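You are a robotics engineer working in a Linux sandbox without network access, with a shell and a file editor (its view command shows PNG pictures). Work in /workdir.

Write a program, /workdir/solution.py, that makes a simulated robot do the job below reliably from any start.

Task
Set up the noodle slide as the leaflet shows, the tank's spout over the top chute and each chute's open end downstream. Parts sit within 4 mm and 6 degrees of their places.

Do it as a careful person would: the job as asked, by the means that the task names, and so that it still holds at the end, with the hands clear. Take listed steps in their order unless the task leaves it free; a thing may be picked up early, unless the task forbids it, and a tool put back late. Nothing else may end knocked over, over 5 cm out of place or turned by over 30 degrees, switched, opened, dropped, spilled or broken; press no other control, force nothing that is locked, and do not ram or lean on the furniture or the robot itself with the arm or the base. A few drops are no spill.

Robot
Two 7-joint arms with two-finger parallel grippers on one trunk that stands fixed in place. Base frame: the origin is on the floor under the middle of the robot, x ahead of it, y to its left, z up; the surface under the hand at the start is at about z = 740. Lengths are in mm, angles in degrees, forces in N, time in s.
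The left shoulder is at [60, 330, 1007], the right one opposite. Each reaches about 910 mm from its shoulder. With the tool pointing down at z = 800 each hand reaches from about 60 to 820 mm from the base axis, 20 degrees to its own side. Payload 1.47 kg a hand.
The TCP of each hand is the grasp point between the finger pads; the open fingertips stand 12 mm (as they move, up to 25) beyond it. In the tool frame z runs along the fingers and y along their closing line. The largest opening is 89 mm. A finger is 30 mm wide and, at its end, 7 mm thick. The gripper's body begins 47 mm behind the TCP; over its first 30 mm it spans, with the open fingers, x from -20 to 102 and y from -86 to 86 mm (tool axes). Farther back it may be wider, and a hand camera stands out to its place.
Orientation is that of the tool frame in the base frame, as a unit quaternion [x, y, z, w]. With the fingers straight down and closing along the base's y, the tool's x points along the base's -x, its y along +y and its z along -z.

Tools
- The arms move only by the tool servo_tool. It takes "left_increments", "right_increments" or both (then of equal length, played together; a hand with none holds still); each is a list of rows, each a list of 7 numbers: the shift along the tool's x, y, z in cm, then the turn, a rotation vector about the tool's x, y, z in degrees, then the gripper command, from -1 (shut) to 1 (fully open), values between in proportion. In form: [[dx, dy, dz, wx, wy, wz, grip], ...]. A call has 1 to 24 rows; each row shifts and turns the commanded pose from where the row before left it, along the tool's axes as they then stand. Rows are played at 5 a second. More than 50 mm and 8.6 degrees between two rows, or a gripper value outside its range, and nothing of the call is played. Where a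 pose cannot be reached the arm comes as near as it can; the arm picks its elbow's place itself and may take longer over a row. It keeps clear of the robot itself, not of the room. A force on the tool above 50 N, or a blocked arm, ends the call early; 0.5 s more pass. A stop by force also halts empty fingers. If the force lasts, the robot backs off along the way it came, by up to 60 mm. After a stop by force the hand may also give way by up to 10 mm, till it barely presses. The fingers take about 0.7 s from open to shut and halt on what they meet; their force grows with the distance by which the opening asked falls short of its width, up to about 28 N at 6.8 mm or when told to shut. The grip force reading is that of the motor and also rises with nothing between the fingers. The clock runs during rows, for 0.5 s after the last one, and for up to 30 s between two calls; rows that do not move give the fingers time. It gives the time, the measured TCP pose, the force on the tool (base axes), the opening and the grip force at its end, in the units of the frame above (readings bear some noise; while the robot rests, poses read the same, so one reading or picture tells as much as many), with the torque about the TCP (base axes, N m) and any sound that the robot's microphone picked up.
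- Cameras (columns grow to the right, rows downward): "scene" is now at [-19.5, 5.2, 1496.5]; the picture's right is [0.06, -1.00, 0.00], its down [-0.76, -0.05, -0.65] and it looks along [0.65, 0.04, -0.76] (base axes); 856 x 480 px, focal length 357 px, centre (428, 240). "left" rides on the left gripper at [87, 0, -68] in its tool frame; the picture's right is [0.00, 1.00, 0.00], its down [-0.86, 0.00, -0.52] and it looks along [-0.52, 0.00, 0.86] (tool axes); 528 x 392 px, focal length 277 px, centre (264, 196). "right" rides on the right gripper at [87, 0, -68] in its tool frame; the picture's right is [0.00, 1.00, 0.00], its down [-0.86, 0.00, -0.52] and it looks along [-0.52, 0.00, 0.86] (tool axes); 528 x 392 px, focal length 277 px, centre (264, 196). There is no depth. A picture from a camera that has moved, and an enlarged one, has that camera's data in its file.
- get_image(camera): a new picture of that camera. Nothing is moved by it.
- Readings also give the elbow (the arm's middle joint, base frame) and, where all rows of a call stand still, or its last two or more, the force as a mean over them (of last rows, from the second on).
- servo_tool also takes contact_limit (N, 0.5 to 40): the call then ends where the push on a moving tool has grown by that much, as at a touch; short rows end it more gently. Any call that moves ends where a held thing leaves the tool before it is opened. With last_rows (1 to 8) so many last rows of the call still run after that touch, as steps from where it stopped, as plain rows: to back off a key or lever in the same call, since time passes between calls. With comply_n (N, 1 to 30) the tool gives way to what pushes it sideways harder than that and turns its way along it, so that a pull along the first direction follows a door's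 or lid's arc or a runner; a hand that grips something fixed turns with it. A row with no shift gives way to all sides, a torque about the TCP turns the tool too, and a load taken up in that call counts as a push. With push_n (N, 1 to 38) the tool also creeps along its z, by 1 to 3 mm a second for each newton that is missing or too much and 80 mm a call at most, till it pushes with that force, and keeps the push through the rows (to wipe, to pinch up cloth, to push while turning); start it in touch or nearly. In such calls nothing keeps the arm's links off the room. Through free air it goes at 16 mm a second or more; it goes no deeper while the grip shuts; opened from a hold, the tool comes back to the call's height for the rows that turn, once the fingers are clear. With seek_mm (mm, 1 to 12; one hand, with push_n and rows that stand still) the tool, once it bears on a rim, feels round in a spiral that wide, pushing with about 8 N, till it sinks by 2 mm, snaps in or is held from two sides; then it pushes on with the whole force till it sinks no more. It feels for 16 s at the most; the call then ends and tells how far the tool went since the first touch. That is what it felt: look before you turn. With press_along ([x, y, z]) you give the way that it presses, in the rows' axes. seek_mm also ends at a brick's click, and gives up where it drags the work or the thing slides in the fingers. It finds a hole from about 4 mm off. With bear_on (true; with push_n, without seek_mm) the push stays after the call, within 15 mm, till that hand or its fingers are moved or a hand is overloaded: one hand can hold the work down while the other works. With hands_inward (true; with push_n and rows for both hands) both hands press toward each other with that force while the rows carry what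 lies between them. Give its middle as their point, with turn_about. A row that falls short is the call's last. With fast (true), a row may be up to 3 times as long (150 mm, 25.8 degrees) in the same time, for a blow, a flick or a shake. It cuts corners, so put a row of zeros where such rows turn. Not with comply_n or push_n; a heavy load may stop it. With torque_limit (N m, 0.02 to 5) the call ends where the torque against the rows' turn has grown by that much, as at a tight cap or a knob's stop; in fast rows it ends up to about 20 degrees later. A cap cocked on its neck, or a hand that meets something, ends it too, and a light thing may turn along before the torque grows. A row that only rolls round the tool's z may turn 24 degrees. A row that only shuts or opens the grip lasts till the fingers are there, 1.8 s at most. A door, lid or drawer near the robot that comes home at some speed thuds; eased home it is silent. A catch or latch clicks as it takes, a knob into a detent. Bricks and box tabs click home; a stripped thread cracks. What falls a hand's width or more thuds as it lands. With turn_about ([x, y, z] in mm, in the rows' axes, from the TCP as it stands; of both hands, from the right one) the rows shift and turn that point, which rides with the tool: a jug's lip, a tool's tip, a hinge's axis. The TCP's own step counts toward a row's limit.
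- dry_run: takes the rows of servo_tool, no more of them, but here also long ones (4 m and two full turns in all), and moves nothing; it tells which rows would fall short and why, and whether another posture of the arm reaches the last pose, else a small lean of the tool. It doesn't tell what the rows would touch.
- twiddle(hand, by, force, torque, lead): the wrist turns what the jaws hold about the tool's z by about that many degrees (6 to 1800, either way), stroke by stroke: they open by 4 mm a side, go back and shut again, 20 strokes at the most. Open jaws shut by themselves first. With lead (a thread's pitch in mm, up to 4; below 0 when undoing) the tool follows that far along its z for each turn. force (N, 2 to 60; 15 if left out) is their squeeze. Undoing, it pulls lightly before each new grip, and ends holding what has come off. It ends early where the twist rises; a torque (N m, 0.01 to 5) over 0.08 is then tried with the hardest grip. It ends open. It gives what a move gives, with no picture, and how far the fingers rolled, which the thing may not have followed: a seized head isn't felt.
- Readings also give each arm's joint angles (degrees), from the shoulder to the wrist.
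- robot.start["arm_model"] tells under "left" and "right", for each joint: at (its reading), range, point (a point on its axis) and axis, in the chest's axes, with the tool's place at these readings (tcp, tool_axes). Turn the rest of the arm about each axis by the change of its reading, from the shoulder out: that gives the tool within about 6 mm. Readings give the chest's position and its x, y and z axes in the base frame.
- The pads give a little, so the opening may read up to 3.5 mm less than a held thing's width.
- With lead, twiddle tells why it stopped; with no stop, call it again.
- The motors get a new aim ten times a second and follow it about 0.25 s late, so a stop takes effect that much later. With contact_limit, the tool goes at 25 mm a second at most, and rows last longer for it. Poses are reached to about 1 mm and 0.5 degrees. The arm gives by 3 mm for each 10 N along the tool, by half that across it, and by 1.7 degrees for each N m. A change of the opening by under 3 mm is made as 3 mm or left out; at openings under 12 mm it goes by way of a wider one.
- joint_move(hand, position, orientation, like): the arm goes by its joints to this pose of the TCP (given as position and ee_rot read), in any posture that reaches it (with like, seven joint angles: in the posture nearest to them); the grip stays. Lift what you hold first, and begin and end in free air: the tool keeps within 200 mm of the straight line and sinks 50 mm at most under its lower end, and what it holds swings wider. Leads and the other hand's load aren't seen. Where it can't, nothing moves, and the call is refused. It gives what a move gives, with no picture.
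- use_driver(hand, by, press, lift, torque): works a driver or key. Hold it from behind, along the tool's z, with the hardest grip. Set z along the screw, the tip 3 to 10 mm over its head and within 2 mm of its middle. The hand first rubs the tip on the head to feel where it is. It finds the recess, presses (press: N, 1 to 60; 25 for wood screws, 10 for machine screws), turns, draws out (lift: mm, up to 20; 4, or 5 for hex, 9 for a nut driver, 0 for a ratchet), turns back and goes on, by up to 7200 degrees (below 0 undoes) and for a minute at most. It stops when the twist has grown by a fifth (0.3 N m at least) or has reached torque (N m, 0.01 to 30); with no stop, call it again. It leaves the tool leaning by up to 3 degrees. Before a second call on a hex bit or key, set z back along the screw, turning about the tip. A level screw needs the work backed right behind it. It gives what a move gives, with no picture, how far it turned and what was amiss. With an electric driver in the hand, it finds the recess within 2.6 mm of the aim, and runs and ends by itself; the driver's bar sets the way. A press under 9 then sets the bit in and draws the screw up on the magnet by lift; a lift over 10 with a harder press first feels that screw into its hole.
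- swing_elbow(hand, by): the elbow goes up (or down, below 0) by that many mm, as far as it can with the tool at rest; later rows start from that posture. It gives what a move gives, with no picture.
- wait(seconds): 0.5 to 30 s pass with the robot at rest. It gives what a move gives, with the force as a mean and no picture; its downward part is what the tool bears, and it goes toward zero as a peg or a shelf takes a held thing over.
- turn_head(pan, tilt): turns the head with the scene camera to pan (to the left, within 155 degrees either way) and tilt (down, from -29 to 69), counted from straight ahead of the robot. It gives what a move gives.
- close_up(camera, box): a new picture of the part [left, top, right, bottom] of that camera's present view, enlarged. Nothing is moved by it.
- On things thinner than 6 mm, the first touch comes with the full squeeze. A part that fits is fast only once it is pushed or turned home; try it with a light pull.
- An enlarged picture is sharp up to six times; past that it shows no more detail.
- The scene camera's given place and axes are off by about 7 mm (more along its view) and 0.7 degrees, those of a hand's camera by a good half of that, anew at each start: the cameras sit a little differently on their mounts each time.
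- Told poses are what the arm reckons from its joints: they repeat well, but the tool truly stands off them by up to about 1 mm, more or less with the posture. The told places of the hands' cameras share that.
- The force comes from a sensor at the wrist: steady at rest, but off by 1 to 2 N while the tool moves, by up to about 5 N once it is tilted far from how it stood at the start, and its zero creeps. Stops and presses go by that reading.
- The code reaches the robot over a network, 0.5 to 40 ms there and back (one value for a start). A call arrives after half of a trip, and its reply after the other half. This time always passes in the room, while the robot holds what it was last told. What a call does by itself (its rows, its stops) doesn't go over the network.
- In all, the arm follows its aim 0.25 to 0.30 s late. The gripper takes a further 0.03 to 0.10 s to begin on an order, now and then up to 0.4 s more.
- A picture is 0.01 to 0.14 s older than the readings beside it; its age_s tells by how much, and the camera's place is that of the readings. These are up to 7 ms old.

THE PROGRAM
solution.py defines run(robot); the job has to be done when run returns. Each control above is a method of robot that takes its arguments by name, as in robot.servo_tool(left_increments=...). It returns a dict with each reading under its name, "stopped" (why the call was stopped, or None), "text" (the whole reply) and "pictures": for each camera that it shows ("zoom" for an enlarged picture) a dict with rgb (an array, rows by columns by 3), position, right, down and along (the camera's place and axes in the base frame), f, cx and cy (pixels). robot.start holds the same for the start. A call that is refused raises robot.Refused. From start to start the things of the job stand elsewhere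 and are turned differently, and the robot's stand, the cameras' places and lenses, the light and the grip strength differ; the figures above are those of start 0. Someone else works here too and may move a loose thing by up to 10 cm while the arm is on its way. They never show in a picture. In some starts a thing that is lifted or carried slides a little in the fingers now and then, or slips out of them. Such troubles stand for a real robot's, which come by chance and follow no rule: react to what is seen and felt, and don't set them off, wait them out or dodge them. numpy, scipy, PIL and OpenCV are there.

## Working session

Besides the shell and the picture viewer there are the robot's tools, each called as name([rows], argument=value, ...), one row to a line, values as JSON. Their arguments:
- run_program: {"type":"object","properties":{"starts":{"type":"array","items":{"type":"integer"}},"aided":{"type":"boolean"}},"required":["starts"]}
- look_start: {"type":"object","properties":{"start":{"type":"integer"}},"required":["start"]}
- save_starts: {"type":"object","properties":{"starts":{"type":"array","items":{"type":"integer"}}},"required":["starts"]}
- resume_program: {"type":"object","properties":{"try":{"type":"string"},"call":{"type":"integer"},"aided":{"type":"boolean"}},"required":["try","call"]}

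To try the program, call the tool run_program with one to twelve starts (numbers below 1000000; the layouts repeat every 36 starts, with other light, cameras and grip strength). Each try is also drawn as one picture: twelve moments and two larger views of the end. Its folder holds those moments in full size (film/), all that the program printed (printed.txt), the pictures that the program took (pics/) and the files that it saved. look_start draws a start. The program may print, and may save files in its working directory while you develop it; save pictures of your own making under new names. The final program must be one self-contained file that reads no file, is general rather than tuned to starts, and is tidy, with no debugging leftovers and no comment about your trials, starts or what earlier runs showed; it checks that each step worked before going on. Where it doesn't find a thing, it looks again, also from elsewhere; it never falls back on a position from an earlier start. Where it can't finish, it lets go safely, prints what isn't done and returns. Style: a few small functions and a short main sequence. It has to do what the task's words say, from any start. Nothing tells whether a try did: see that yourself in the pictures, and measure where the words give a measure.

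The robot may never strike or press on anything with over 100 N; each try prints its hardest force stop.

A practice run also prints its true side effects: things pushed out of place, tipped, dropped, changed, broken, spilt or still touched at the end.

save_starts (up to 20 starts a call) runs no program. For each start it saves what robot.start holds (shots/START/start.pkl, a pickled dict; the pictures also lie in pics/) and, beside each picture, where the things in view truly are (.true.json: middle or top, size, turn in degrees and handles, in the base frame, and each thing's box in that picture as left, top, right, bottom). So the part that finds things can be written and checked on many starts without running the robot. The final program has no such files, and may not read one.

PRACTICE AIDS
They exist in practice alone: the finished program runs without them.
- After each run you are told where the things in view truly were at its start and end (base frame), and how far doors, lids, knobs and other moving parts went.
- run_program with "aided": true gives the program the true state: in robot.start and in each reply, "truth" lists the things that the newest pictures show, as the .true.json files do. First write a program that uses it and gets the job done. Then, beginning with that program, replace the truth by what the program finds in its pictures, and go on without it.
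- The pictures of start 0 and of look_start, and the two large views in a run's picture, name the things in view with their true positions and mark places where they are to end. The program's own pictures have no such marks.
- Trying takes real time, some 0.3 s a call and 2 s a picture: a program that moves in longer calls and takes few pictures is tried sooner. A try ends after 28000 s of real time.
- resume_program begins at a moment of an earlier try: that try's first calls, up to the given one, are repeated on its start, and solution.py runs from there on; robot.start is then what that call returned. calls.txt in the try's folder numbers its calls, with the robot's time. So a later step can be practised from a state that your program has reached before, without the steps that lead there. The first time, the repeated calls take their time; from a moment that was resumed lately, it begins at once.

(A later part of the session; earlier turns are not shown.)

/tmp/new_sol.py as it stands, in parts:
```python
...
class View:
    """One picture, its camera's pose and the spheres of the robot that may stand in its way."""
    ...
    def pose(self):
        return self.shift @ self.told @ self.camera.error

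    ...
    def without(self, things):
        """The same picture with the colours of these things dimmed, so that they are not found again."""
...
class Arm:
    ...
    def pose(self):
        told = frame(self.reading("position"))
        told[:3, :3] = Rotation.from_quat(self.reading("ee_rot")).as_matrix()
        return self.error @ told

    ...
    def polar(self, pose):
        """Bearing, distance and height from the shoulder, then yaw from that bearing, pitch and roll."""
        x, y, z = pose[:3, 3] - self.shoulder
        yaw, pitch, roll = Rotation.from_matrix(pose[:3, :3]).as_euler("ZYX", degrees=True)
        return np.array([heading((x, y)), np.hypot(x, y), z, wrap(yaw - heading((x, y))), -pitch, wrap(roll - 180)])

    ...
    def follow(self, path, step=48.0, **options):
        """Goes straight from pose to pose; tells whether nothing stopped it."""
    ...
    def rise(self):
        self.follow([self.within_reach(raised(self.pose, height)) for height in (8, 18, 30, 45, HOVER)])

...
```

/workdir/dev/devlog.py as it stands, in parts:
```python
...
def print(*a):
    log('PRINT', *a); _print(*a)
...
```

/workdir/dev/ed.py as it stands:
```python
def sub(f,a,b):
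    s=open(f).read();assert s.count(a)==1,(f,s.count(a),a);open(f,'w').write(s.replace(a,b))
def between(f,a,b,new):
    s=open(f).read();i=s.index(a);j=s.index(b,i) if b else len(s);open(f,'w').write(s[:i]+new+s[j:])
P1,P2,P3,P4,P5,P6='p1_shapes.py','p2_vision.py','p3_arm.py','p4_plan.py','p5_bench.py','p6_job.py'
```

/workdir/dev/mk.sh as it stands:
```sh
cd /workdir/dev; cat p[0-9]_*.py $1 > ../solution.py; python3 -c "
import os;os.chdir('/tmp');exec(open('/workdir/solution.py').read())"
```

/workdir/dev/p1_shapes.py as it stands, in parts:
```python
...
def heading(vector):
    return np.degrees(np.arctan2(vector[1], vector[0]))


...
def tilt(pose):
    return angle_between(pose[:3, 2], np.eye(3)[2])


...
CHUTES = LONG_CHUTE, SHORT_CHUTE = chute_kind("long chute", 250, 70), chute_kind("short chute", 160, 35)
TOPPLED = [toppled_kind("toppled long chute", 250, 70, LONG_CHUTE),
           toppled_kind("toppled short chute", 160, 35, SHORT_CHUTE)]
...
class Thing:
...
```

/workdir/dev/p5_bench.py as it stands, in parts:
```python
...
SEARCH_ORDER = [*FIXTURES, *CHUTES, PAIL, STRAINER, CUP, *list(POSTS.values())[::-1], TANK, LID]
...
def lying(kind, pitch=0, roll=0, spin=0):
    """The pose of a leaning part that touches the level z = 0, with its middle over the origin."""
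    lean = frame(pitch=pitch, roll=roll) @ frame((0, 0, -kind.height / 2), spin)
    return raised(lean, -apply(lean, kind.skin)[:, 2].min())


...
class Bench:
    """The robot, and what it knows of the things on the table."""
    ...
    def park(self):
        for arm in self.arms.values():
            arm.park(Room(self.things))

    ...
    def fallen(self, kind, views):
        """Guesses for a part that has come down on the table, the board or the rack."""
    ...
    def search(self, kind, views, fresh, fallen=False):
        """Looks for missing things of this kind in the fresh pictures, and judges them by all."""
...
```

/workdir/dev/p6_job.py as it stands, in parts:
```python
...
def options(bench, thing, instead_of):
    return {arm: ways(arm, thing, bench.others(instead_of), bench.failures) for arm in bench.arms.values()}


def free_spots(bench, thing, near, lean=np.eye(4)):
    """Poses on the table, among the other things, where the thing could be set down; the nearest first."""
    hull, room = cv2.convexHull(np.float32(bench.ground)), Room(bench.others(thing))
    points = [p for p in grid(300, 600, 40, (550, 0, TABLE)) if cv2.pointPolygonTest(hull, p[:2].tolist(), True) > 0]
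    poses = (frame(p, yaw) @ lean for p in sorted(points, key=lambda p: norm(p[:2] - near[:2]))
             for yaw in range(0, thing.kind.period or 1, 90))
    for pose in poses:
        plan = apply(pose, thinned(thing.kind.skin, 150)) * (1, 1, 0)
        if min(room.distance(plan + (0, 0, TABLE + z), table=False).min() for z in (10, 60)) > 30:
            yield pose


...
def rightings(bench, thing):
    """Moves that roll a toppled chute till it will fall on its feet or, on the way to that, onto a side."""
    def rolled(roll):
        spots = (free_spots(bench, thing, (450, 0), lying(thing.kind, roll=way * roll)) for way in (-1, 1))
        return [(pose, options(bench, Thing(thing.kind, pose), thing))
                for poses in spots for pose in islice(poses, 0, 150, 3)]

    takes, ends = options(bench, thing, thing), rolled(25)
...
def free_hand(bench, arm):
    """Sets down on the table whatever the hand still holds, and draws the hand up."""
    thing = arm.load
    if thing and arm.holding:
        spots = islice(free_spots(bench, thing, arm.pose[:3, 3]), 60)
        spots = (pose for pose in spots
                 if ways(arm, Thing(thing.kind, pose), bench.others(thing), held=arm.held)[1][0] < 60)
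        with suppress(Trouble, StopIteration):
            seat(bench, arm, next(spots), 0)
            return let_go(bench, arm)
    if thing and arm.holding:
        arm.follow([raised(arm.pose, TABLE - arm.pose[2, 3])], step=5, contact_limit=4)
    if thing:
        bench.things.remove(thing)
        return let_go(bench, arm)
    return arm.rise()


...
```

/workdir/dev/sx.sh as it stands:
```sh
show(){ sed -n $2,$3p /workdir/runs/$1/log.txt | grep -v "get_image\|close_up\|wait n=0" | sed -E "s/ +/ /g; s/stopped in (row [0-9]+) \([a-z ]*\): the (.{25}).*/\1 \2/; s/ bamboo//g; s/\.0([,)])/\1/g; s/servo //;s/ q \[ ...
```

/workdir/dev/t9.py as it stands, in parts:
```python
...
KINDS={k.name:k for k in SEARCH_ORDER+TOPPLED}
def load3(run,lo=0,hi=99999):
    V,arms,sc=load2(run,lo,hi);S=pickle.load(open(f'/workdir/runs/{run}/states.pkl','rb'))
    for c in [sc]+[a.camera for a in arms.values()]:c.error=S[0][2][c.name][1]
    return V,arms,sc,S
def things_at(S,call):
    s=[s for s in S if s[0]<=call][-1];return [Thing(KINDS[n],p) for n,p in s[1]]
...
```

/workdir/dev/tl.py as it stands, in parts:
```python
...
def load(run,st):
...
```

```bash
cd /workdir/dev; cat > s4.py <<'E'
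from fv import *
import cProfile,pstats
run,lo,hi,p='019_start80',456,466,(450,248,767)
V,arms,sc,S=load3(run,lo,hi)
B=Bench.__new__(Bench);B.things=[t for t in things_at(S,lo) if not(t.kind is LONG_CHUTE and norm(t.middle-p)<70 and abs(t.pose[1,3]-415)>5)]
B.arms=arms;B.failures=[];B.ground=[t.pose[:2,3] for t in things_at(S,S[0][0])]
for k in (LONG_CHUTE,TOPPLED[0]):
  for v in V:
    t0=time.time();B.fallen(k,[v.without([t for t in B.things if t.kind in CHUTES])]);print(k.name,v.camera.name,v.focal,round(time.time()-t0,1))
B.search(LONG_CHUTE,V[:3],V[:3],True)
pickle.dump(([(t.kind.name,t.pose) for t in B.things],B.ground),open('b80.pkl','wb'))
E
python3 s4.py
```

```text
long chute left 276.6 74.2
long chute scene 998.5 8.4
long chute scene 997.3 8.6
long chute scene 997.3 6.4
long chute scene 998.5 4.3
long chute scene 997.3 4.9
long chute scene 997.3 1.9
toppled long chute left 276.6 2.1
toppled long chute scene 998.5 1.6
toppled long chute scene 997.3 4.8
toppled long chute scene 997.3 3.2
toppled long chute scene 998.5 1.1
toppled long chute scene 997.3 2.8
toppled long chute scene 997.3 2.5
```

```bash
cd /workdir/dev; cat > s5.py <<'E'
from fv import *
V,arms,sc,S=load3('019_start80',456,457)
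T,G=pickle.load(open('b80.pkl','rb'))
B=Bench.__new__(Bench);B.things=[Thing(KINDS[n],p) for n,p in T];B.arms=arms;B.failures=[];B.ground=G
t=B.things[-1];print(t.kind.name,t.pose.round(2))
names=[(f,tu,a*w) for f,tu,a,w in product((-1,1),(-90,90),(0,15,30,45,60,75,90),(-1,1))]
takes=options(B,t,t)
def best(roll):
    out={a:np.full(len(names),np.inf) for a in arms.values()}
    for way in(-1,1):
        for pose in islice(free_spots(B,t,(450,0),lying(t.kind,roll=way*roll)),0,150,3):
            for a,(p,c) in options(B,Thing(t.kind,pose),t).items():out[a]=np.minimum(out[a],c)
    return out
e,s=best(25),best(90)
for i,n in enumerate(names):
    if n[0]<0:print(n,[a.polar(takes[a][0][i])[3:].round() for a in takes][0],'take',[round(takes[a][1][i],0).item() for a in takes],'side',[round(s[a][i],0).item() for a in takes],'end',[round(e[a][i],0).item() for a in takes])
print([ (n,round(takes[a][1][i])) for a in takes for i,n in enumerate(names) if n[0]>0 and np.isfinite(takes[a][1][i])])
E
python3 s5.py
```

```text
toppled long chute [[ -0.97  -0.16   0.19 445.11]
 [ -0.24   0.79  -0.57 263.03]
 [ -0.06  -0.6   -0.8  789.68]
 [  0.     0.     0.     1.  ]]
(-1, -90, 0) [-73.  37.   4.] take [14.0, inf] side [inf, inf] end [inf, inf]
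(-1, -90, 0) [-73.  37.   4.] take [14.0, inf] side [inf, inf] end [inf, inf]
(-1, -90, -15) [-71.  22.   4.] take [16.0, inf] side [inf, inf] end [inf, inf]
(-1, -90, 15) [-76.  52.   5.] take [17.0, inf] side [inf, inf] end [inf, inf]
(-1, -90, -30) [-69.   7.   3.] take [inf, inf] side [inf, 22.0] end [inf, inf]
(-1, -90, 30) [-80.  67.   8.] take [inf, inf] side [inf, inf] end [inf, inf]
(-1, -90, -45) [-68.  -8.   3.] take [inf, inf] side [17.0, 3.0] end [inf, inf]
(-1, -90, 45) [-94.  81.  22.] take [inf, inf] side [inf, inf] end [inf, inf]
(-1, -90, -60) [-66. -23.   4.] take [inf, inf] side [13.0, 2.0] end [inf, inf]
(-1, -90, 60) [133.  83. 154.] take [inf, inf] side [24.0, inf] end [inf, inf]
(-1, -90, -75) [-64. -38.   4.] take [inf, inf] side [9.0, 1.0] end [inf, inf]
(-1, -90, 75) [115.  68. 171.] take [inf, inf] side [8.0, inf] end [inf, inf]
(-1, -90, -90) [-62. -53.   5.] take [inf, inf] side [4.0, 1.0] end [inf, inf]
(-1, -90, 90) [112.  53. 175.] take [inf, inf] side [4.0, 1.0] end [inf, inf]
(-1, 90, 0) [107. -37.  -4.] take [inf, inf] side [inf, inf] end [inf, inf]
(-1, 90, 0) [107. -37.  -4.] take [inf, inf] side [inf, inf] end [inf, inf]
(-1, 90, -15) [109. -22.  -4.] take [10.0, inf] side [inf, inf] end [inf, inf]
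(-1, 90, 15) [104. -52.  -5.] take [inf, inf] side [inf, inf] end [inf, inf]
(-1, 90, -30) [111.  -7.  -3.] take [10.0, inf] side [inf, inf] end [inf, inf]
(-1, 90, 30) [100. -67.  -8.] take [inf, inf] side [inf, inf] end [inf, inf]
(-1, 90, -45) [112.   8.  -3.] take [inf, inf] side [inf, 14.0] end [inf, inf]
(-1, 90, 45) [ 86. -81. -22.] take [inf, inf] side [18.0, 1.0] end [inf, inf]
(-1, 90, -60) [114.  23.  -4.] take [inf, inf] side [inf, 8.0] end [inf, inf]
(-1, 90, 60) [ -47.  -83. -154.] take [inf, inf] side [3.0, 0.0] end [inf, inf]
(-1, 90, -75) [116.  38.  -4.] take [inf, inf] side [8.0, 13.0] end [inf, inf]
(-1, 90, 75) [ -65.  -68. -171.] take [inf, inf] side [1.0, 0.0] end [inf, inf]
(-1, 90, -90) [118.  53.  -5.] take [inf, inf] side [4.0, 18.0] end [inf, inf]
(-1, 90, 90) [ -68.  -53. -175.] take [inf, inf] side [1.0, 0.0] end [inf, 39.0]
[((1, -90, 0), 14), ((1, -90, 0), 14), ((1, -90, -15), 9), ((1, -90, 15), 17), ((1, -90, -30), 4), ((1, -90, -45), 5), ((1, -90, -60), 55), ((1, 90, -15), 11), ((1, 90, -30), 13), ((1, 90, -45), 19), ((1, 90, -60), 27), ((1, -90, -30), 38), ((1, -90, -45), 32), ((1, -90, -60), 77), ((1, 90, -30), 17), ((1, 90, -45), 13), ((1, 90, -60), 17)]
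```

```bash
cd /workdir/dev; cat > e.py <<'E'
from ed import *
sub(P6,'''        spots = (free_spots(bench, thing, (450, 0), lying(thing.kind, roll=way * roll)) for way in (-1, 1))
        return [(pose, options(bench, Thing(thing.kind, pose), thing))
                for poses in spots for pose in islice(poses, 0, 150, 3)]
''','''        spots = [pose for way in (-1, 1)
                 for pose in free_spots(bench, thing, (450, 0), lying(thing.kind, roll=way * roll))]
        return [(pose, options(bench, Thing(thing.kind, pose), thing)) for pose in spots[::len(spots) // 300 * 2 + 1]]
''')
E
python3 e.py; cat > s5.py <<'E'
from fv import *
V,arms,sc,S=load3('019_start80',456,457)
T,G=pickle.load(open('b80.pkl','rb'))
B=Bench.__new__(Bench);B.things=[Thing(KINDS[n],p) for n,p in T];B.arms=arms;B.failures=[];B.ground=G
t=B.things[-1]
print(len(list(free_spots(B,t,(450,0),lying(t.kind,roll=25)))))
t0=time.time()
for m in sorted(rightings(B,t),key=lambda m:m.cost)[:8]:print(m.cost,m.arm.side,m.arm.polar(m.take).round(),m.goal[:3,3].round(),tilt(m.goal),heading(m.goal[:3,0]))
print(time.time()-t0)
print([(t.kind.name,t.pose[:2,3].round()) for t in B.things])
E
python3 s5.py
```

```text
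36
102.82942366451232 right [  61.  650. -196. -137.   -8.    3.] [ 683. -280.  761.] 90.0 -90.00000000000001
103.00236602397437 right [  61.  650. -196. -137.   -8.    3.] [ 683. -240.  761.] 90.0 -90.00000000000001
105.75684813638912 right [  60.  646. -195.   45.   23.   -4.] [ 350. -333.  761.] 90.0 180.0
107.18118877343426 right [  61.  650. -196. -137.   -8.    3.] [ 723. -280.  761.] 90.0 -90.00000000000001
109.75897656063086 right [  61.  650. -196. -137.   -8.    3.] [ 723. -240.  761.] 90.0 -90.00000000000001
117.17328437214573 right [  60.  646. -195.   45.   23.   -4.] [ 350. -387.  761.] 90.0 0.0
inf left [  -6.  453. -205.  -73.   37.    4.] [641.  -0. 748.] 25.000000000000004 90.0
inf left [  -6.  453. -205.  -73.   37.    4.] [430. 291. 748.] 25.000000000000004 180.0
2.274413824081421
[('board', array([463.,  30.])), ('leaflet', array([692., 128.])), ('rack', array([ 568., -291.])), ('tin', array([871., 587.])), ('long chute', array([414., 394.])), ('short chute', array([416., 548.])), ('pail', array([419., 149.])), ('cup', array([466.,  49.])), ('cup', array([464., -26.])), ('longest post', array([529., 179.])), ('long post', array([526.,  89.])), ('long post', array([523., -52.])), ('medium post', array([ 512., -106.])), ('medium post', array([ 442., -104.])), ('short post', array([397., -78.])), ('short post', array([402.,  62.])), ('tank', array([622., 471.])), ('lid', array([ 401., -253.])), ('strainer', array([419., 151.])), ('toppled long chute', array([445., 263.]))]
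```

```bash
cd /workdir/dev; cat > e.py <<'E'
from ed import *
sub(P6,'def free_spots(bench, thing, near, lean=np.eye(4)):','def free_spots(bench, thing, near, lean=np.eye(4), turn=90):')
sub(P6,'for yaw in range(0, thing.kind.period or 1, 90))','for yaw in range(0, thing.kind.period or 1, turn))')
sub(P6,'lying(thing.kind, roll=way * roll))]','lying(thing.kind, roll=way * roll), 30)]')
sub(P6,'spots[::len(spots) // 300 * 2 + 1]','spots[::len(spots) // 300 + 1]')
sub(P6,'''    thing = arm.load
    if thing and arm.holding:
        spots''','''    thing = arm.load
    arm.follow([arm.pose])
    if thing and arm.holding:
        spots''')
E
python3 e.py; python3 s5.py | head -8; cat >> devlog.py <<'E'
_run2 = run
def run(robot):
    pics = robot.start.setdefault('pictures', {})
    for c in ('scene', 'left', 'right'):
        if c not in pics: pics[c] = robot.get_image(camera=c)['pictures'][c]
    _run2(robot)
E
sh mk.sh devlog.py; sed -n 450,455p ../runs/023_start24/calls.txt | cut -c1-150;  sed -n 452,457p ../runs/019_start80/calls.txt | cut -c1-150
```

```text
36
82.79081637769806 left [ -16.  331. -196.  -60.   -8.    3.] [727. 507. 761.] 90.0 -59.99999999999999
85.38529815748818 left [ -16.  331. -196.  -60.   -8.    3.] [697. 537. 761.] 90.0 -30.00000000000003
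87.18667319264027 left [ -16.  331. -196.  -60.   -8.    3.] [727. 547. 761.] 90.0 -59.99999999999999
93.34332610646604 left [ -16.  331. -196.  -60.   -8.    3.] [510. 307. 761.] 90.0 180.0
95.1311020456118 left [ -16.  331. -196.  -60.   -8.    3.] [617. 583. 761.] 90.0 -149.99999999999997
95.95917350373298 left [ -16.  331. -196.  -60.   -8.    3.] [390. 307. 761.] 90.0 180.0
98.25901485091983 left [ -16.  331. -196.  -60.   -8.    3.] [697. 497. 761.] 90.0 -30.00000000000003
450 574.6 s get_image
451 574.6 s close_up
452 576.2 s servo_tool
453 579.4 s servo_tool
454 580.9 s servo_tool
455 581.9 s wait
452 550.5 s get_image
453 550.5 s close_up
454 554.2 s servo_tool
455 555.6 s servo_tool
456 557.2 s servo_tool
457 558.2 s wait
```

resume_program(try="023_start24", call=452, aided=true)

```text
start 24: the program ran to its end; ended at 657 s after 77 calls; force stops 0; side effects: none; picture: runs/024_start24/film.png
truly, at the start (base frame, mm): noodle slide board middle [520.0, 90.0, 754.0], turned -90.0 degrees; short bamboo post middle [703.0, -277.0, 784.0], turned 113.0 degrees; short bamboo post middle [681.0, -90.0, 784.0], turned 178.0 degrees; medium bamboo post middle [585.0, -262.0, 812.0], turned -91.0 degrees; medium bamboo post middle [585.0, -312.0, 812.0], turned -91.0 degrees; long bamboo post middle [638.0, -187.0, 834.0], turned -91.0 degrees; long bamboo post middle [638.0, -237.0, 834.0], turned -91.0 degrees; longest bamboo post middle [637.0, -287.0, 855.0], turned -91.0 degrees; long bamboo chute middle [511.0, 346.0, 766.0], turned 180.0 degrees; short bamboo chute middle [441.0, 574.0, 765.0], turned -169.0 degrees; long bamboo chute middle [515.0, 415.0, 766.0], turned -3.0 degrees; catch pail middle [462.0, -208.0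, 762.0], turned 94.0 degrees; woven strainer middle [707.0, -424.0, 760.0], turned -172.0 degrees; dipping cup middle [328.0, -215.0, 765.0], turned -18.0 degrees; dipping cup middle [354.0, -27.0, 765.0], turned 34.0 degrees; bamboo water tank middle [639.0, 530.0, 775.0], turned -2.0 degrees
truly, at the end (base frame, mm): noodle slide board middle [520.0, 90.0, 754.0], turned -90.0 degrees; short bamboo post middle [458.0, 120.0, 790.0], turned 53.0 degrees; short bamboo post middle [457.0, -20.0, 790.0], turned -166.0 degrees; medium bamboo post middle [503.0, -45.0, 812.0], turned -74.0 degrees; medium bamboo post middle [573.0, -45.0, 812.0], turned -136.0 degrees; long bamboo post middle [582.0, 10.0, 834.0], turned -120.0 degrees; long bamboo post middle [583.0, 150.0, 834.0], turned -60.0 degrees; longest bamboo post middle [582.0, 240.0, 855.0], turned -46.0 degrees; long bamboo chute middle [494.0, 352.0, 761.0], turned 159.0 degrees; short bamboo chute middle [441.0, 574.0, 765.0], turned -169.0 degrees; long bamboo chute middle [515.0, 416.0, 766.0], turned -4.0 degrees; catch pail middle [472.0, 208.0, 786.0], turned 110.0 degrees; woven strainer middle [472.0, 209.0, 803.0], turned -97.0 degrees; dipping cup middle [523.0, 109.0, 789.0], turned 12.0 degrees; dipping cup middle [522.0, 35.0, 789.0], turned 48.0 degrees; bamboo water tank middle [639.0, 530.0, 775.0], turned -2.0 degrees
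the board is not to be found
Not in place: pail, strainer, cup, cup, short post, short post, longest post, medium post, medium post, long post, long post, long chute, short chute, long chute, tank, lid
```

```bash
cd /workdir/dev; sh sx.sh 024_start24 1 60 | cut -c1-140 | head -50; ls ../runs/024_start24/pics | head -30
```

```text
 c1 t=578.0 n=5 l [510.4, 344.6, 1180.0] F [0.5, 0.7, -0.8] w 88.7 
 c2 t=579.5 joint n=0 l [229.2, 680.3, 1150.2] F [0.7, -0.1, -0.1] w 88.7 
 c3 t=580.3 joint n=0 r [230.1, -679.8, 1150.4] F [0.3, -1.3, -0.2] w 41.6 
 c4 t=581.3 turn_ n=0 r [230.1, -679.8, 1150.4] F [0.1, -1.2, -0.1] w 41.6 
 FIT0 find_board board sup 0.59 n590 [0.8 0.3 0.2 0.8 0.6] d [-6.02 -2.18 6.25 -0.22 -0.36 1.91] at [522.1 89.8 746.2] tilt 0.4 sh [0. 0. 0.
 FIT1 find_board board sup 0.59 n590 [0.8 0.5 0.4 0.8 0.6] d [ 0.51 0.03 -0.72 0.1 -0.22 -0.07] at [522.6 89.8 745.5] tilt 0.6 sh [0. 0. 0.]
 FIT2 find_board board sup 0.21 n590 [0.3 0. 0. 0.2 1. ] d [-10.24 0.48 9.31 0.46 -1.02 0.64] at [878. 76.6 749.3] tilt 1.1 sh [0. 0. 0.]
 FIT3 find_board board sup 0.18 n590 [0.3 0. 0. 0.2 0.9] d [-12.97 1.1 9.67 0.37 0.29 1.25] at [864.9 77.8 759. ] tilt 1.1 sh [0. 0. 0.]
 FIT4 find_board board sup 0.17 n590 [0.2 1. 0. 0. 1. ] d [ 2.18 -2.86 -2.98 0.52 -0.02 0.6 ] at [890.2 -78.8 737. ] tilt 0.5 sh [0. 0. 0.]
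 FIT5 find_board board sup 0.13 n590 [0.2 0.9 0. 0. 1. ] d [-12.77 -0.26 10.2 1.41 -0.58 0.39] at [877.5 -78.7 747.2] tilt 2.0 sh [0. 0. 0.]
 FIT6 find_board board sup 0.20 n590 [0.2 0.7 0. 0.1 0.2] d [ 3.12 -0.63 -1.02 -0.31 0.86 0.71] at [ 682.9 -116.7 739. ] tilt 0.9 sh [0. 0. 
 FIT7 find_board board sup 0.13 n590 [0.2 0.9 0. 0.1 0.2] d [ 0.98 -1.03 -0.69 1.28 -0.35 0.35] at [ 684. -117.5 738.3] tilt 1.1 sh [0. 0. 0
 c10 t=587.4 n=22 r [744.2, -279.4, 1152.6] F [0.4, -1.2, -0.2] w 88.3 
 c11 t=588.5 n=3 r [745.4, -280, 1058.1] F [0.2, -0.8, 0.1] w 88.3 
 FIT8 find_board board sup 0.12 n277 [0.3 0.9] d [ 1.15 1.66 -0.13 -0.12 0.76 -0.31] at [761. 101.6 739.9] tilt 0.8 sh [0. 0. 0.]
 FIT9 find_board board sup 0.11 n590 [0.1 0. 0. 0. 0.9] d [ 6.03 1.25 -6.1 -0.66 -0.89 0.43] at [767.2 102.7 733.8] tilt 0.8 sh [0. 0. 0.]
 FIT10 find_board board sup 0.15 n315 [0.6 0. 0.8] d [ -3.38 3.87 -10.76 -0.43 -0.17 1.14] at [700.7 55.8 729.2] tilt 0.5 sh [0. 0. 0.]
 FIT11 find_board board sup 0.11 n590 [0.3 0.7 0. 0.1 0.7] d [ 9.09 1.43 -8.87 -1.11 -1.12 -1.14] at [710. 57. 720.4] tilt 2.0 sh [0. 0. 0.]
 FIT12 find_board board sup 0.21 n364 [0.2 0. 0.1 0.8] d [ 1.69 0.05 -5.58 -0.4 -0.72 -0.47] at [801.8 68. 734.4] tilt 0.8 sh [0. 0. 0.]
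 FIT13 find_board board sup 0.13 n590 [0.1 0.2 0. 0. 0.6] d [-23.03 -1.35 21.88 2.71 1.81 2.96] at [778.4 67.2 756.3] tilt 2.6 sh [0. 0. 0.]
 FIT14 find_board board sup 0.16 n408 [0.2 0.1 0. 1. ] d [ 2.8 1.46 -0.43 0.1 0.29 -2.32] at [866.7 13.5 739.6] tilt 0.3 sh [0. 0. 0.]
 FIT15 find_board board sup 0.12 n590 [0.3 0.5 0. 0. 0.8] d [-3.73 0.17 3.53 0.54 0.1 -0.3 ] at [863. 13.8 743.1] tilt 0.7 sh [0. 0. 0.]
 c18 t=592.2 n=6 r [674.8, -498.5, 1058.4] F [0.3, -1.2, 0.0] w 88.3 
 FIT16 find_board board sup 0.06 n268 [0.2 0.7 0.8] d [ 0.14 -3.4 10.56 0.26 0.02 -2.56] at [ 552.1 -207.3 750.6] tilt 0.3 sh [0. 0. 0.]
 FIT17 find_board board sup 0.05 n577 [0.3 0.6 0. 0. 0.4] d [ 0.67 3.36 -0.54 0.4 -1.15 0.8 ] at [ 553. -203.9 750. ] tilt 1.3 sh [0. 0. 0.]
 FIT18 find_board board sup 0.11 n306 [0.3 0. 0.5] d [ -0.03 9.05 -10.62 -0.74 0.42 0.18] at [ 663.9 -139.1 729.4] tilt 0.8 sh [0. 0. 0.]
 FIT19 find_board board sup 0.08 n590 [0.3 0.2 0. 0.1 0.3] d [ 5.91 -2.21 -2.78 -2.2 0.66 -1.25] at [ 669.6 -141.8 726.6] tilt 3.1 sh [0. 0.
 FIT20 find_board board sup 0.10 n381 [0. 0. 0. 0.8] d [ 1.31 -1.86 1.88 0.31 -0.72 -0.59] at [ 865.5 -221.8 741.9] tilt 0.8 sh [0. 0. 0.]
 FIT21 find_board board sup 0.07 n590 [0. 1. 0. 0. 1.] d [ 4. -1.52 -4.45 0.29 -1.43 0.95] at [ 869.8 -223.3 737.4] tilt 2.2 sh [0. 0. 0.]
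 c24 t=595.1 n=3 r [675.4, -497.9, 1149.9] F [0.7, -0.7, 0.0] w 88.3 
 c25 t=598.7 n=15 r [229.9, -679.5, 1150.3] F [0.7, -1, -0.3] w 88.3 
 c26 t=603.5 n=17 l [715.5, 478.3, 1150.4] F [0.3, 0.1, -0.1] w 88.7 
 c27 t=605.4 n=3 l [716.1, 478.4, 1058.2] F [0.1, 0.1, -0.1] w 88.7 
 FIT22 find_board board sup 0.11 n345 [0.3 0.2 0.5] d [ 3.07 2.65 3.15 -1.77 0.31 2.26] at [443. 454.3 743.2] tilt 1.8 sh [0. 0. 0.]
 FIT23 find_board board sup 0.08 n506 [0.3 0.7 0. 0. 0.6] d [-3.43 -1.73 2.18 1.04 -1.23 0.08] at [439.8 452.8 745.3] tilt 1.2 sh [0. 0. 0.]
 FIT24 find_board board sup 0.14 n276 [0.8 0.5 0. ] d [-3.08 0.15 -2.5 -0.5 0.1 -1.18] at [516.9 244. 737.5] tilt 0.5 sh [0. 0. 0.]
 FIT25 find_board board sup 0.15 n590 [0.3 0.5 0. 0.1 0. ] d [-1.93 -0.83 1.33 0.49 -1.72 -0.97] at [515.3 243.3 738.8] tilt 1.6 sh [0. 0. 0
 FIT26 find_board board sup 0.11 n406 [0.4 0. 0.7] d [-0.04 -1.21 -4.51 0.19 0.05 3.94] at [840. 146.8 735.5] tilt 0.2 sh [0. 0. 0.]
 FIT27 find_board board sup 0.13 n590 [0.1 0. 0. 0. 0.7] d [-13.28 -4.08 11.37 0.18 2.19 0.33] at [826.2 142.8 746.9] tilt 2.3 sh [0. 0. 0.]
495_scene.json
495_scene.png
496_left.json
496_left.png
497_right.json
497_right.png
502_scene.json
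502_scene.png
503_zoom.json
503_zoom.png
504_zoom.json
504_zoom.png
505_zoom.json
505_zoom.png
506_zoom.json
506_zoom.png
510_right.json
510_right.png
511_zoom.json
511_zoom.png
512_zoom.json
512_zoom.png
513_zoom.json
513_zoom.png
514_zoom.json
514_zoom.png
517_right.json
517_right.png
518_zoom.json
518_zoom.png
```

View /workdir/runs/024_start24/film.png

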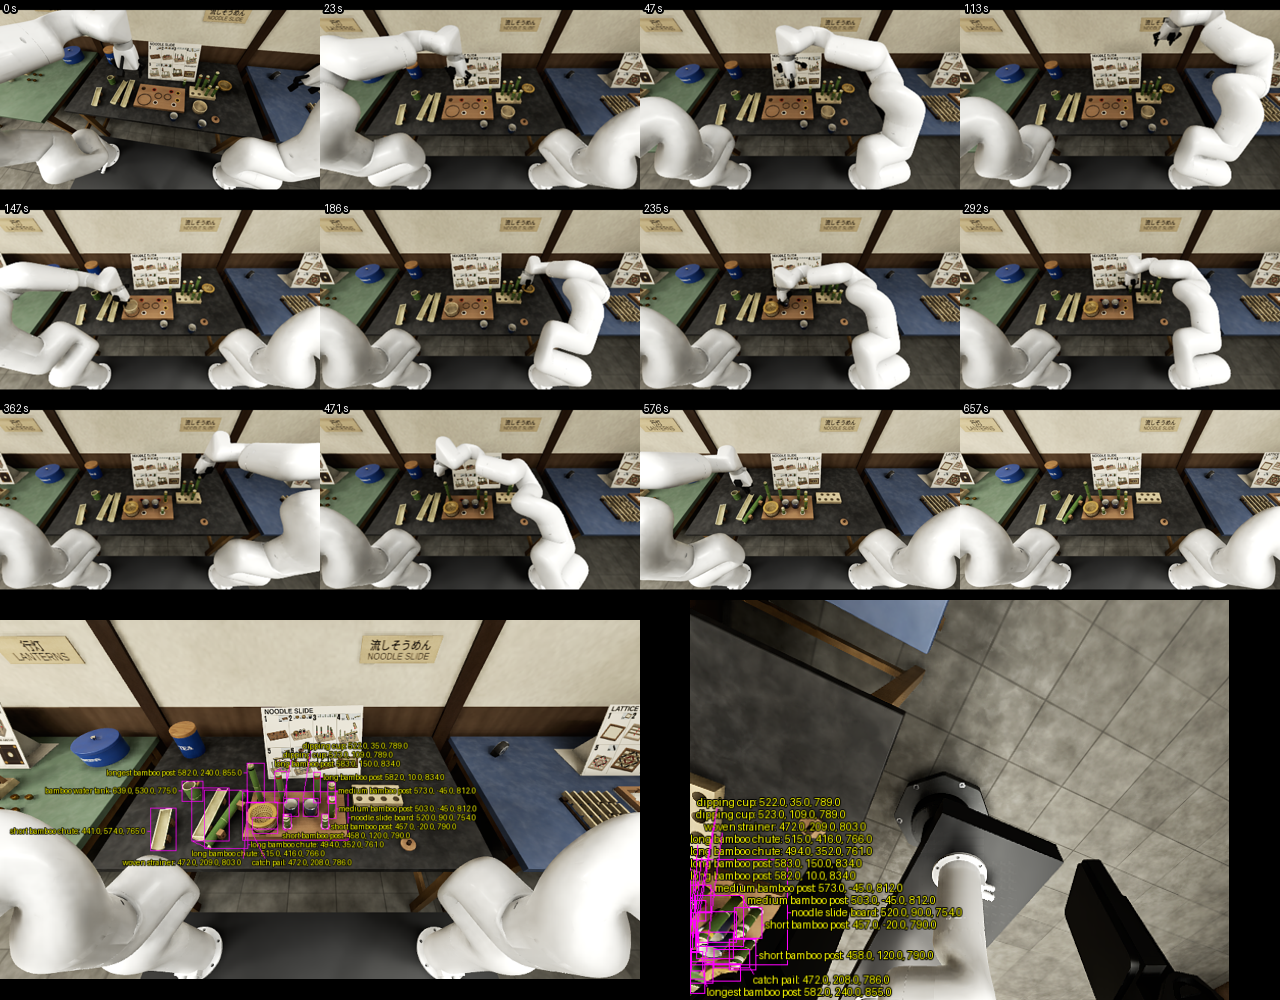

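```bash
cd /workdir/dev; cat > rh.py <<'E'
"python3 rh.py RUN CALL -> resumehook.py"
import pickle,sys
run,call=sys.argv[1],int(sys.argv[2])
S=pickle.load(open(f'/workdir/runs/{run}/states.pkl','rb'))
s=[s for s in S if s[0]<=call][-1]
things=[(n,p.tolist()) for n,p in s[1]];ground=[p[:2,3].tolist() for n,p in S[0][1]]
cams={n:(g.tolist(),e.tolist()) for n,(g,e) in s[2].items()}
open('resumehook.py','w').write(f'''
def get_ready(self):
    K = {{k.name: k for k in SEARCH_ORDER + TOPPLED}}
    for c in [self.camera] + [a.camera for a in self.arms.values()]:
        g, e = {cams}[c.name]; c.gains, c.error = np.float32(g), np.array(e)
    self.things = [Thing(K[n], np.array(p)) for n, p in {things}]
    self.ground = [np.array(p) for p in {ground}]
    for arm in self.arms.values(): arm.rise()
    self.park()
    self.overview = View(self.robot.get_image(camera="scene")["pictures"]["scene"], self.camera)
Bench.get_ready = get_ready
''')
E
python3 rh.py 023_start24 452; sh mk.sh "devlog.py resumehook.py"
```

```text
(no output)
```

resume_program(try="023_start24", call=452, aided=true)

```text
start 24: the program ran to its end; ended at 1167 s after 384 calls; force stops 0; side effects: none; picture: runs/025_start24/film.png
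truly, at the start (base frame, mm): noodle slide board middle [520.0, 90.0, 754.0], turned -90.0 degrees; short bamboo post middle [703.0, -277.0, 784.0], turned 113.0 degrees; short bamboo post middle [681.0, -90.0, 784.0], turned 178.0 degrees; medium bamboo post middle [585.0, -262.0, 812.0], turned -91.0 degrees; medium bamboo post middle [585.0, -312.0, 812.0], turned -91.0 degrees; long bamboo post middle [638.0, -187.0, 834.0], turned -91.0 degrees; long bamboo post middle [638.0, -237.0, 834.0], turned -91.0 degrees; longest bamboo post middle [637.0, -287.0, 855.0], turned -91.0 degrees; long bamboo chute middle [511.0, 346.0, 766.0], turned 180.0 degrees; short bamboo chute middle [441.0, 574.0, 765.0], turned -169.0 degrees; long bamboo chute middle [515.0, 415.0, 766.0], turned -3.0 degrees; catch pail middle [462.0, -208.0, 762.0], turned 94.0 degrees; woven strainer middle [707.0, -424.0, 760.0], turned -172.0 degrees; dipping cup middle [328.0, -215.0, 765.0], turned -18.0 degrees; dipping cup middle [354.0, -27.0, 765.0], turned 34.0 degrees; bamboo water tank middle [639.0, 530.0, 775.0], turned -2.0 degrees
truly, at the end (base frame, mm): noodle slide board middle [520.0, 90.0, 754.0], turned -90.0 degrees; short bamboo post middle [458.0, 120.0, 790.0], turned 53.0 degrees; short bamboo post middle [457.0, -20.0, 790.0], turned -166.0 degrees; medium bamboo post middle [503.0, -45.0, 812.0], turned -74.0 degrees; medium bamboo post middle [573.0, -45.0, 812.0], turned -136.0 degrees; long bamboo post middle [582.0, 10.0, 834.0], turned -120.0 degrees; long bamboo post middle [583.0, 150.0, 834.0], turned -60.0 degrees; longest bamboo post middle [582.0, 240.0, 855.0], turned -46.0 degrees; long bamboo chute middle [582.0, 79.0, 938.0], turned -90.0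 degrees; short bamboo chute middle [537.0, -45.0, 894.0], turned 179.0 degrees; long bamboo chute middle [457.0, 50.0, 850.0], turned 90.0 degrees; catch pail middle [472.0, 208.0, 786.0], turned 110.0 degrees; woven strainer middle [472.0, 209.0, 803.0], turned -97.0 degrees; dipping cup middle [523.0, 109.0, 789.0], turned 12.0 degrees; dipping cup middle [522.0, 35.0, 789.0], turned 48.0 degrees; bamboo water tank middle [581.0, 223.0, 989.0], turned -91.0 degrees
The noodle slide is set up.
```

```bash
cd /workdir/dev; grep -n "MOVE\|PRINT" ../runs/025_start24/log.txt | cut -c1-150; n=$(grep -n MOVE ../runs/025_start24/log.txt | sed -n 3p | cut -d: -f1); sh sx.sh 025_start24 1 $n | cut -c1-170 | tail -n +22 | head -110
```

```text
50:MOVE toppled long chute left cost 58 sink 0 [   3.  357. -216.   66.    5.    0.] [683.3 520.  761.3] cpu 182
149:MOVE toppled long chute left cost 21 sink 0 [  11.  642. -216.  -10.    4.    0.] [778.7 400.  747.6] cpu 366
203:MOVE long chute left cost 17 sink 10.0 [  11.  461. -220.  -14.   -0.    0.] [457.   50.8 824. ] cpu 375
251:MOVE short chute left cost 3 sink 10.0 [  33.  451. -220.  -22.   -0.    0.] [537.2 -44.2 868. ] cpu 377
301:MOVE long chute left cost 39 sink 10.0 [   5.  722. -220.   86.   -0.   -8.] [581.7  81.1 912. ] cpu 382
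354:MOVE tank left cost 3 sink 10.0 [  20.  595. -207.    9.   -0.    0.] [581.1 241.3 954. ] cpu 383
401:MOVE lid right cost 46 sink 0 [   2.  328. -227.   -2.   -0.    0.] [ 470. -200.  740.] cpu 385
446:MOVE lid left cost 16 sink 7 [ -52.  670. -227.   -8.    1.    1.] [ 581.4  241.7 1017. ] cpu 386
505:PRINT The noodle slide is set up.
 c38 t=648.0 n=16 l [746.2, 103.1, 1059.8] F [0, -0.1, -0.2] w 88.7 
 c39 t=649.6 n=1 l [745.2, 100.2, 1056.7] F [0.1, -0.1, -0.2] w 88.7 
 c42 t=654.6 n=3 l [744.6, 101.2, 1150.3] F [-0.2, -0.1, 0.1] w 88.7 
 c43 t=660.0 n=24 l [328.6, 676.5, 1149.5] F [0.3, 0, -0.2] w 88.7 
 c44 t=661.3 n=4 l [231.1, 680.8, 1150.8] F [0.3, -0.2, 0.0] w 88.7 
 c45 t=666.5 n=23 r [395.8, -3.9, 1151.7] F [0.8, -0.7, -0.3] w 88.3 
 c46 t=667.7 n=3 r [396.5, -2.6, 1057.7] F [0.7, -0.5, 0.0] w 88.3 
MOVE toppled long chute left cost 58 sink 0 [ 3. 357. -216. 66. 5. 0.] [683.3 520. 761.3] cpu 182
 c49 t=699.9 n=3 r [397.1, -2.9, 1150.3] F [0.8, -0.9, -0.2] w 88.3 
 c50 t=705.1 n=23 r [233.3, -680.5, 1149.6] F [1, -1.2, -0.1] w 88.3 
 c51 t=705.9 n=1 r [229.7, -680.3, 1150.5] F [0.8, -1.2, -0.2] w 88.3 
 c52 t=707.0 n=1 l [231.4, 680.9, 1150.6] F [-0.3, 0, -0.3] w 43.5 
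 c53 t=709.8 n=11 l [415.1, 348, 1148.9] F [-0.2, 0.1, -0.4] w 43.5 
 c54 t=712.0 n=8 l [416.5, 347.7, 862.8] F [0.2, -0.5, -0.2] w 43.5 
 FIT1 follow_thing toppled long chute sup 0.86 n78 [1.] d [ 0.78 -0.31 -0.07 0.31 0.52 -0.27] at [483.6 327.2 758.8] tilt 84.7 sh [0. 0. 0.]
 c57 t=716.5 n=8 l [416.7, 348.8, 791.4] F [0.1, -0.3, -0.3] w 43.5 {'contact_limit': 6} 
 FIT2 follow_thing toppled long chute sup 0.84 n43 [1.] d [ 0.32 -0.43 -0.64 -0.4 -0.89 0.39] at [484.1 326.7 758.2] tilt 84.8 sh [0. 0. 0.]
 c60 t=718.8 n=1 l [416.9, 348.8, 791.6] F [-0.1, -0.3, 0.4] w 23.9 
 T [('long chute', (493, 352, 761), 159, 85)]
 c61 t=720.1 n=4 l [416.4, 348.2, 823.0] F [-0.2, -0.2, -1.0] w 23.9 
 T [('long chute', (492, 351, 792), 159, 85)]
 T [('long chute', (492, 351, 793), 159, 85)]
 FIT3 measure_load toppled long chute sup 0.86 n120 [0.9] d [ 1.04 -2.23 -1.02 -0.09 0.15 0.3 ] at [481.7 327.6 790.5] tilt 84.6 sh [-1. 1.4 0.8]
 c65 t=722.5 n=2 l [416.3, 348.1, 883.8] F [-0.3, 0, -1.2] w 23.9 
 T [('long chute', (493, 351, 853), 159, 85)]
 c66 t=725.8 n=10 l [683.5, 588.6, 883.9] F [-0.1, -0.2, -1.3] w 23.9 
 T [('long chute', (711, 519, 850), 90, 91)]
 c67 t=726.8 n=2 l [683.4, 590.4, 806.1] F [-0.1, -0.1, -0.7] w 23.9 
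 T [('long chute', (711, 521, 773), 90, 91)]
 T [('long chute', (711, 520, 772), 90, 91)]
 FIT4 measure_load toppled long chute sup 0.79 n121 [0.8] d [ 0.31 -0.83 -0.64 0.34 -0.51 0.16] at [683.6 521.5 772.5] tilt 90.5 sh [-0.4 2. -0.2]
 c71 t=729.7 n=2 l [683, 588.3, 799.4] F [-0.1, -0.3, -1.2] w 23.9 
 T [('long chute', (710, 519, 766), 90, 90)]
 c72 t=730.7 n=2 l [682.9, 588.1, 801.1] F [-0.1, -0.1, -1.2] w 23.9 
 T [('long chute', (710, 519, 768), 90, 90)]
 FIT5 measure_load toppled long chute sup 0.83 n119 [0.9] d [-0.48 -1.89 0.18 -0.06 -0.28 0.06] at [682.8 519.9 767.7] tilt 90.5 sh [-0.4 1.9 0. ]
 c76 t=733.0 n=2 l [683.4, 588, 800.6] F [-0.3, -0.3, -1.1] w 23.9 
 T [('long chute', (712, 519, 768), 90, 90)]
 c77 t=734.0 n=2 l [683.4, 587.9, 800.7] F [-0.2, -0.3, -1.2] w 23.9 
 c78 t=735.0 n=2 l [682.9, 588.8, 800.2] F [0.2, 0, -0.9] w 23.9 
 T [('long chute', (710, 519, 767), 90, 90)]
 c79 t=735.9 n=2 l [682.9, 587.7, 800.5] F [0, -0.1, -0.9] w 23.9 
 T [('long chute', (710, 518, 767), 90, 90)]
 c80 t=737.7 n=5 l [684, 589, 794.5] F [-0.2, -0.3, 0.0] w 23.9 {'contact_limit': 5} row 5 force on the tool changed
 T [('long chute', (712, 520, 762), 90, 89)]
 c81 t=738.7 n=1 l [683.1, 588.4, 794.1] F [0.1, -0.2, -0.1] w 43.5 
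 T [('long chute', (712, 520, 761), 90, 85)]
 c82 t=740.8 n=8 l [682.9, 587.3, 829.9] F [0, -0.3, -0.3] w 43.5 {'contact_limit': 6} 
 c83 t=742.5 n=5 l [683, 587.3, 899.1] F [-0.3, 0.1, -0.1] w 43.5 
 c84 t=744.6 n=7 l [606.9, 554.3, 1150.0] F [-0.1, -0.2, -0.2] w 43.5 
 c85 t=748.2 n=15 l [229.3, 679.6, 1149.0] F [-0.3, 0.1, -0.3] w 43.5 
 c86 t=749.7 joint n=0 l [229.7, 680, 1150.0] F [-0.4, 0.1, -0.3] w 43.5 
 c93 t=763.4 n=22 r [745.5, -280.2, 1152.4] F [1.1, -1.5, 0.0] w 88.3 
 c94 t=764.7 n=3 r [745, -280.4, 1056.5] F [0.8, -0.9, -0.4] w 88.3 
 c97 t=769.0 n=6 r [676.9, -498.3, 1057.8] F [0.9, -0.8, -0.2] w 88.3 
 c100 t=772.7 n=3 r [676.7, -498.5, 1150.5] F [0.6, -1.4, 0.0] w 88.3 
 c101 t=776.5 n=16 r [229.7, -679.5, 1149.2] F [1.1, -1.4, -0.2] w 88.3 
 c102 t=780.6 n=17 l [715.9, 478.1, 1148.1] F [0, -0.3, -0.2] w 43.5 
 c103 t=782.0 n=3 l [715.2, 480.2, 1058.0] F [-0.3, -0.1, -0.6] w 43.5 
 c106 t=786.0 n=3 l [715.1, 479.9, 1151.0] F [-0.4, -0.3, 0.1] w 43.5 
 c107 t=790.0 n=17 l [230.3, 679.1, 1149.6] F [0, 0.1, -0.2] w 43.5 
 c108 t=792.8 n=11 r [464.5, -379.5, 1149.4] F [0.7, -1.4, 0.0] w 88.3 
 c109 t=794.0 n=3 r [465.2, -379.6, 1058.5] F [0.6, -0.9, 0.3] w 88.3 
 c112 t=797.9 n=3 r [465, -379.6, 1149.6] F [0.6, -1.2, -0.3] w 88.3 
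 c113 t=800.7 n=11 r [230.2, -679.9, 1149.7] F [0.4, -1, 0.0] w 88.3 
 c114 t=802.8 n=8 l [445.5, 518.9, 1149.0] F [-0.2, -0.2, -0.2] w 43.5 
 c115 t=804.0 n=3 l [445.8, 517.9, 1058.9] F [-0.3, -0.3, 0.1] w 43.5 
 c118 t=810.7 n=16 l [747.3, 101.8, 1057.2] F [-0.2, -0.5, -0.3] w 43.5 
 c121 t=816.0 n=3 l [744.5, 102.6, 1149.8] F [-0.5, -0.3, -0.2] w 43.5 
 c122 t=821.3 n=24 l [326.7, 676.3, 1149.5] F [-0.2, -0.3, -0.1] w 43.5 
 c123 t=822.7 n=4 l [230, 680.1, 1149.0] F [-0.3, 0, -0.1] w 43.5 
 c124 t=827.9 n=23 r [398.3, -4.4, 1152.4] F [1.3, -1.7, -0.6] w 88.3 
 c125 t=829.0 n=3 r [396.9, -2.4, 1058.7] F [1.1, -0.8, -0.1] w 88.3 
MOVE toppled long chute left cost 21 sink 0 [ 11. 642. -216. -10. 4. 0.] [778.7 400. 747.6] cpu 366
 c128 t=861.5 n=3 r [397, -2.5, 1149.7] F [1, -1.2, -0.8] w 88.3 
 c129 t=866.7 n=23 r [231.2, -679.8, 1151.8] F [1, -1.3, -0.3] w 88.3 
 c130 t=867.5 n=1 r [230.7, -679.9, 1151.1] F [1.3, -1, -0.6] w 88.3 
 c131 t=868.2 n=1 l [230, 680.2, 1148.8] F [0.2, 0.1, -0.5] w 43.5 
 c132 t=872.2 n=17 l [657.2, 445.8, 1149.7] F [0.4, 0.4, -1.0] w 43.5 
 c133 t=875.2 n=8 l [691.2, 449.7, 862.5] F [-0.3, -0.3, -0.6] w 43.5 
 FIT6 follow_thing toppled long chute sup 0.78 n82 [0.8] d [ 0.68 -1.37 -0.69 0.42 -0.13 -0.19] at [684.6 519.4 758.2] tilt 86.2 sh [0. 0. 0.]
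 c136 t=879.7 n=8 l [690.7, 449.6, 790.0] F [-0.2, 0, -0.5] w 43.5 {'contact_limit': 6} 
 FIT7 follow_thing toppled long chute sup 0.73 n44 [1.] d [-0.47 0.16 -0.42 0.42 -0.37 -0.23] at [684.2 519.7 757.7] tilt 85.9 sh [0. 0. 0.]
 c139 t=882.0 n=1 l [690.7, 449.7, 790.1] F [-0.2, -0.4, -0.5] w 23.9 
 c140 t=883.5 n=4 l [690.3, 450, 822.0] F [0, -0.1, -1.4] w 23.9 
 T [('long chute', (711, 521, 792), 90, 85)]
 FIT8 measure_load toppled long chute sup 0.82 n117 [0.9] d [ 0.59 -1.87 -1.3 -0.65 0.84 -0.47] at [684.2 521.5 790. ] tilt 85.0 sh [-0.4 1.6 0.2]
 c144 t=887.2 n=9 l [753.2, 327.8, 822.0] F [-0.2, -0.3, -1.1] w 23.9 
 T [('long chute', (791, 398, 826), 90, 25)]
 c145 t=888.4 n=2 l [753.4, 328.9, 779.1] F [-0.2, -0.5, -0.9] w 23.9 
 T [('long chute', (791, 399, 783), 90, 25)]
 T [('long chute', (791, 399, 783), 90, 26)]
 FIT9 measure_load toppled long chute sup 0.85 n74 [1.] d [ 0.42 -2.24 0.49 -0.01 -0.04 -0. ] at [779.7 400.6 758.1] tilt 25.2 sh [-0.3 2.1 0.2]
 c149 t=890.5 n=2 l [752.2, 327.8, 774.3] F [-0.1, -0.1, -0.8] w 23.9 
 T [('long chute', (790, 398, 778), 90, 26)]
 FIT10 measure_load toppled long chute sup 0.83 n75 [0.9] d [-0.22 -2.07 -0.67 0. -0.02 -0.03] at [778.2 399.7 753.1] tilt 25.2 sh [-0.3 2.2 0.2]
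 c153 t=892.7 n=2 l [752.7, 328.3, 774.2] F [-0.4, -0.3, -0.9] w 23.9 
 T [('long chute', (790, 398, 779), 90, 25)]
 c154 t=894.3 n=5 l [752.8, 328.5, 767.2] F [-1.9, -0.2, 2.9] w 23.9 {'contact_limit': 5} 
 T [('long chute', (791, 398, 772), 90, 25)]
 c155 t=895.7 n=1 l [752.8, 328.6, 766.9] F [-0.3, -0.1, -0.7] w 30.4 
 T [('long chute', (783, 399, 770), 93, 3)]
 c156 t=897.7 n=7 l [721.3, 328.3, 780.0] F [-0.4, -0.4, -0.1] w 30.4 {'contact_limit': 6} 
 T [('long chute', (781, 398, 766), 92, 0)]
 c157 t=899.2 n=5 l [720.9, 328.3, 850.0] F [-0.1, -0.4, 0.0] w 30.4 
 c158 t=901.4 n=8 l [720.2, 329.7, 1149.5] F [-0.2, -0.2, -0.1] w 30.4 
 c159 t=906.0 n=20 l [231, 680, 1148.3] F [0, -0.3, -0.9] w 30.4 
 c160 t=907.5 n=1 l [230.3, 679.8, 1149.8] F [0.1, -0.4, -0.8] w 30.4 
MOVE long chute left cost 17 sink 10.0 [ 11. 461. -220. -14. -0. 0.] [457. 50.8 824. ] cpu 375
```

```bash
cd /workdir/dev; python3 rh.py 019_start80 454; sh mk.sh "devlog.py resumehook.py"
```

```text
(no output)
```

resume_program(try="019_start80", call=454, aided=true)

```text
start 80: the program ran to its end; ended at 1233 s after 430 calls; force stops 0; side effects: none; picture: runs/026_start80/film.png
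truly, at the start (base frame, mm): noodle slide board middle [463.0, 30.0, 754.0], turned -91.0 degrees; short bamboo post middle [493.0, -238.0, 784.0], turned -45.0 degrees; short bamboo post middle [666.0, -116.0, 784.0], turned 84.0 degrees; medium bamboo post middle [544.0, -315.0, 812.0], turned -90.0 degrees; medium bamboo post middle [544.0, -365.0, 812.0], turned -90.0 degrees; long bamboo post middle [596.0, -240.0, 834.0], turned -90.0 degrees; long bamboo post middle [596.0, -290.0, 834.0], turned -90.0 degrees; longest bamboo post middle [596.0, -340.0, 855.0], turned -90.0 degrees; long bamboo chute middle [492.0, 297.0, 766.0], turned 177.0 degrees; short bamboo chute middle [414.0, 548.0, 765.0], turned 41.0 degrees; long bamboo chute middle [412.0, 394.0, 766.0], turned -171.0 degrees; catch pail middle [766.0, -292.0, 762.0], turned -101.0 degrees; woven strainer middle [407.0, -382.0, 760.0], turned 66.0 degrees; dipping cup middle [289.0, -58.0, 765.0], turned 139.0 degrees; dipping cup middle [276.0, -334.0, 765.0], turned 91.0 degrees; bamboo water tank middle [602.0, 472.0, 775.0], turned -179.0 degrees
truly, at the end (base frame, mm): noodle slide board middle [463.0, 30.0, 754.0], turned -91.0 degrees; short bamboo post middle [398.0, -78.0, 790.0], turned -33.0 degrees; short bamboo post middle [402.0, 61.0, 790.0], turned -158.0 degrees; medium bamboo post middle [443.0, -104.0, 812.0], turned -62.0 degrees; medium bamboo post middle [513.0, -106.0, 812.0], turned -2.0 degrees; long bamboo post middle [526.0, 89.0, 834.0], turned -107.0 degrees; long bamboo post middle [524.0, -52.0, 834.0], turned -62.0 degrees; longest bamboo post middle [528.0, 179.0, 855.0], turned -47.0 degrees; long bamboo chute middle [525.0, 18.0, 938.0], turned -92.0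 degrees; short bamboo chute middle [477.0, -106.0, 894.0], turned 178.0 degrees; long bamboo chute middle [400.0, -8.0, 850.0], turned 89.0 degrees; catch pail middle [419.0, 149.0, 786.0], turned -102.0 degrees; woven strainer middle [419.0, 151.0, 803.0], turned 137.0 degrees; dipping cup middle [466.0, 49.0, 789.0], turned 167.0 degrees; dipping cup middle [464.0, -26.0, 789.0], turned 149.0 degrees; bamboo water tank middle [528.0, 162.0, 989.0], turned -92.0 degrees
The noodle slide is set up.
```

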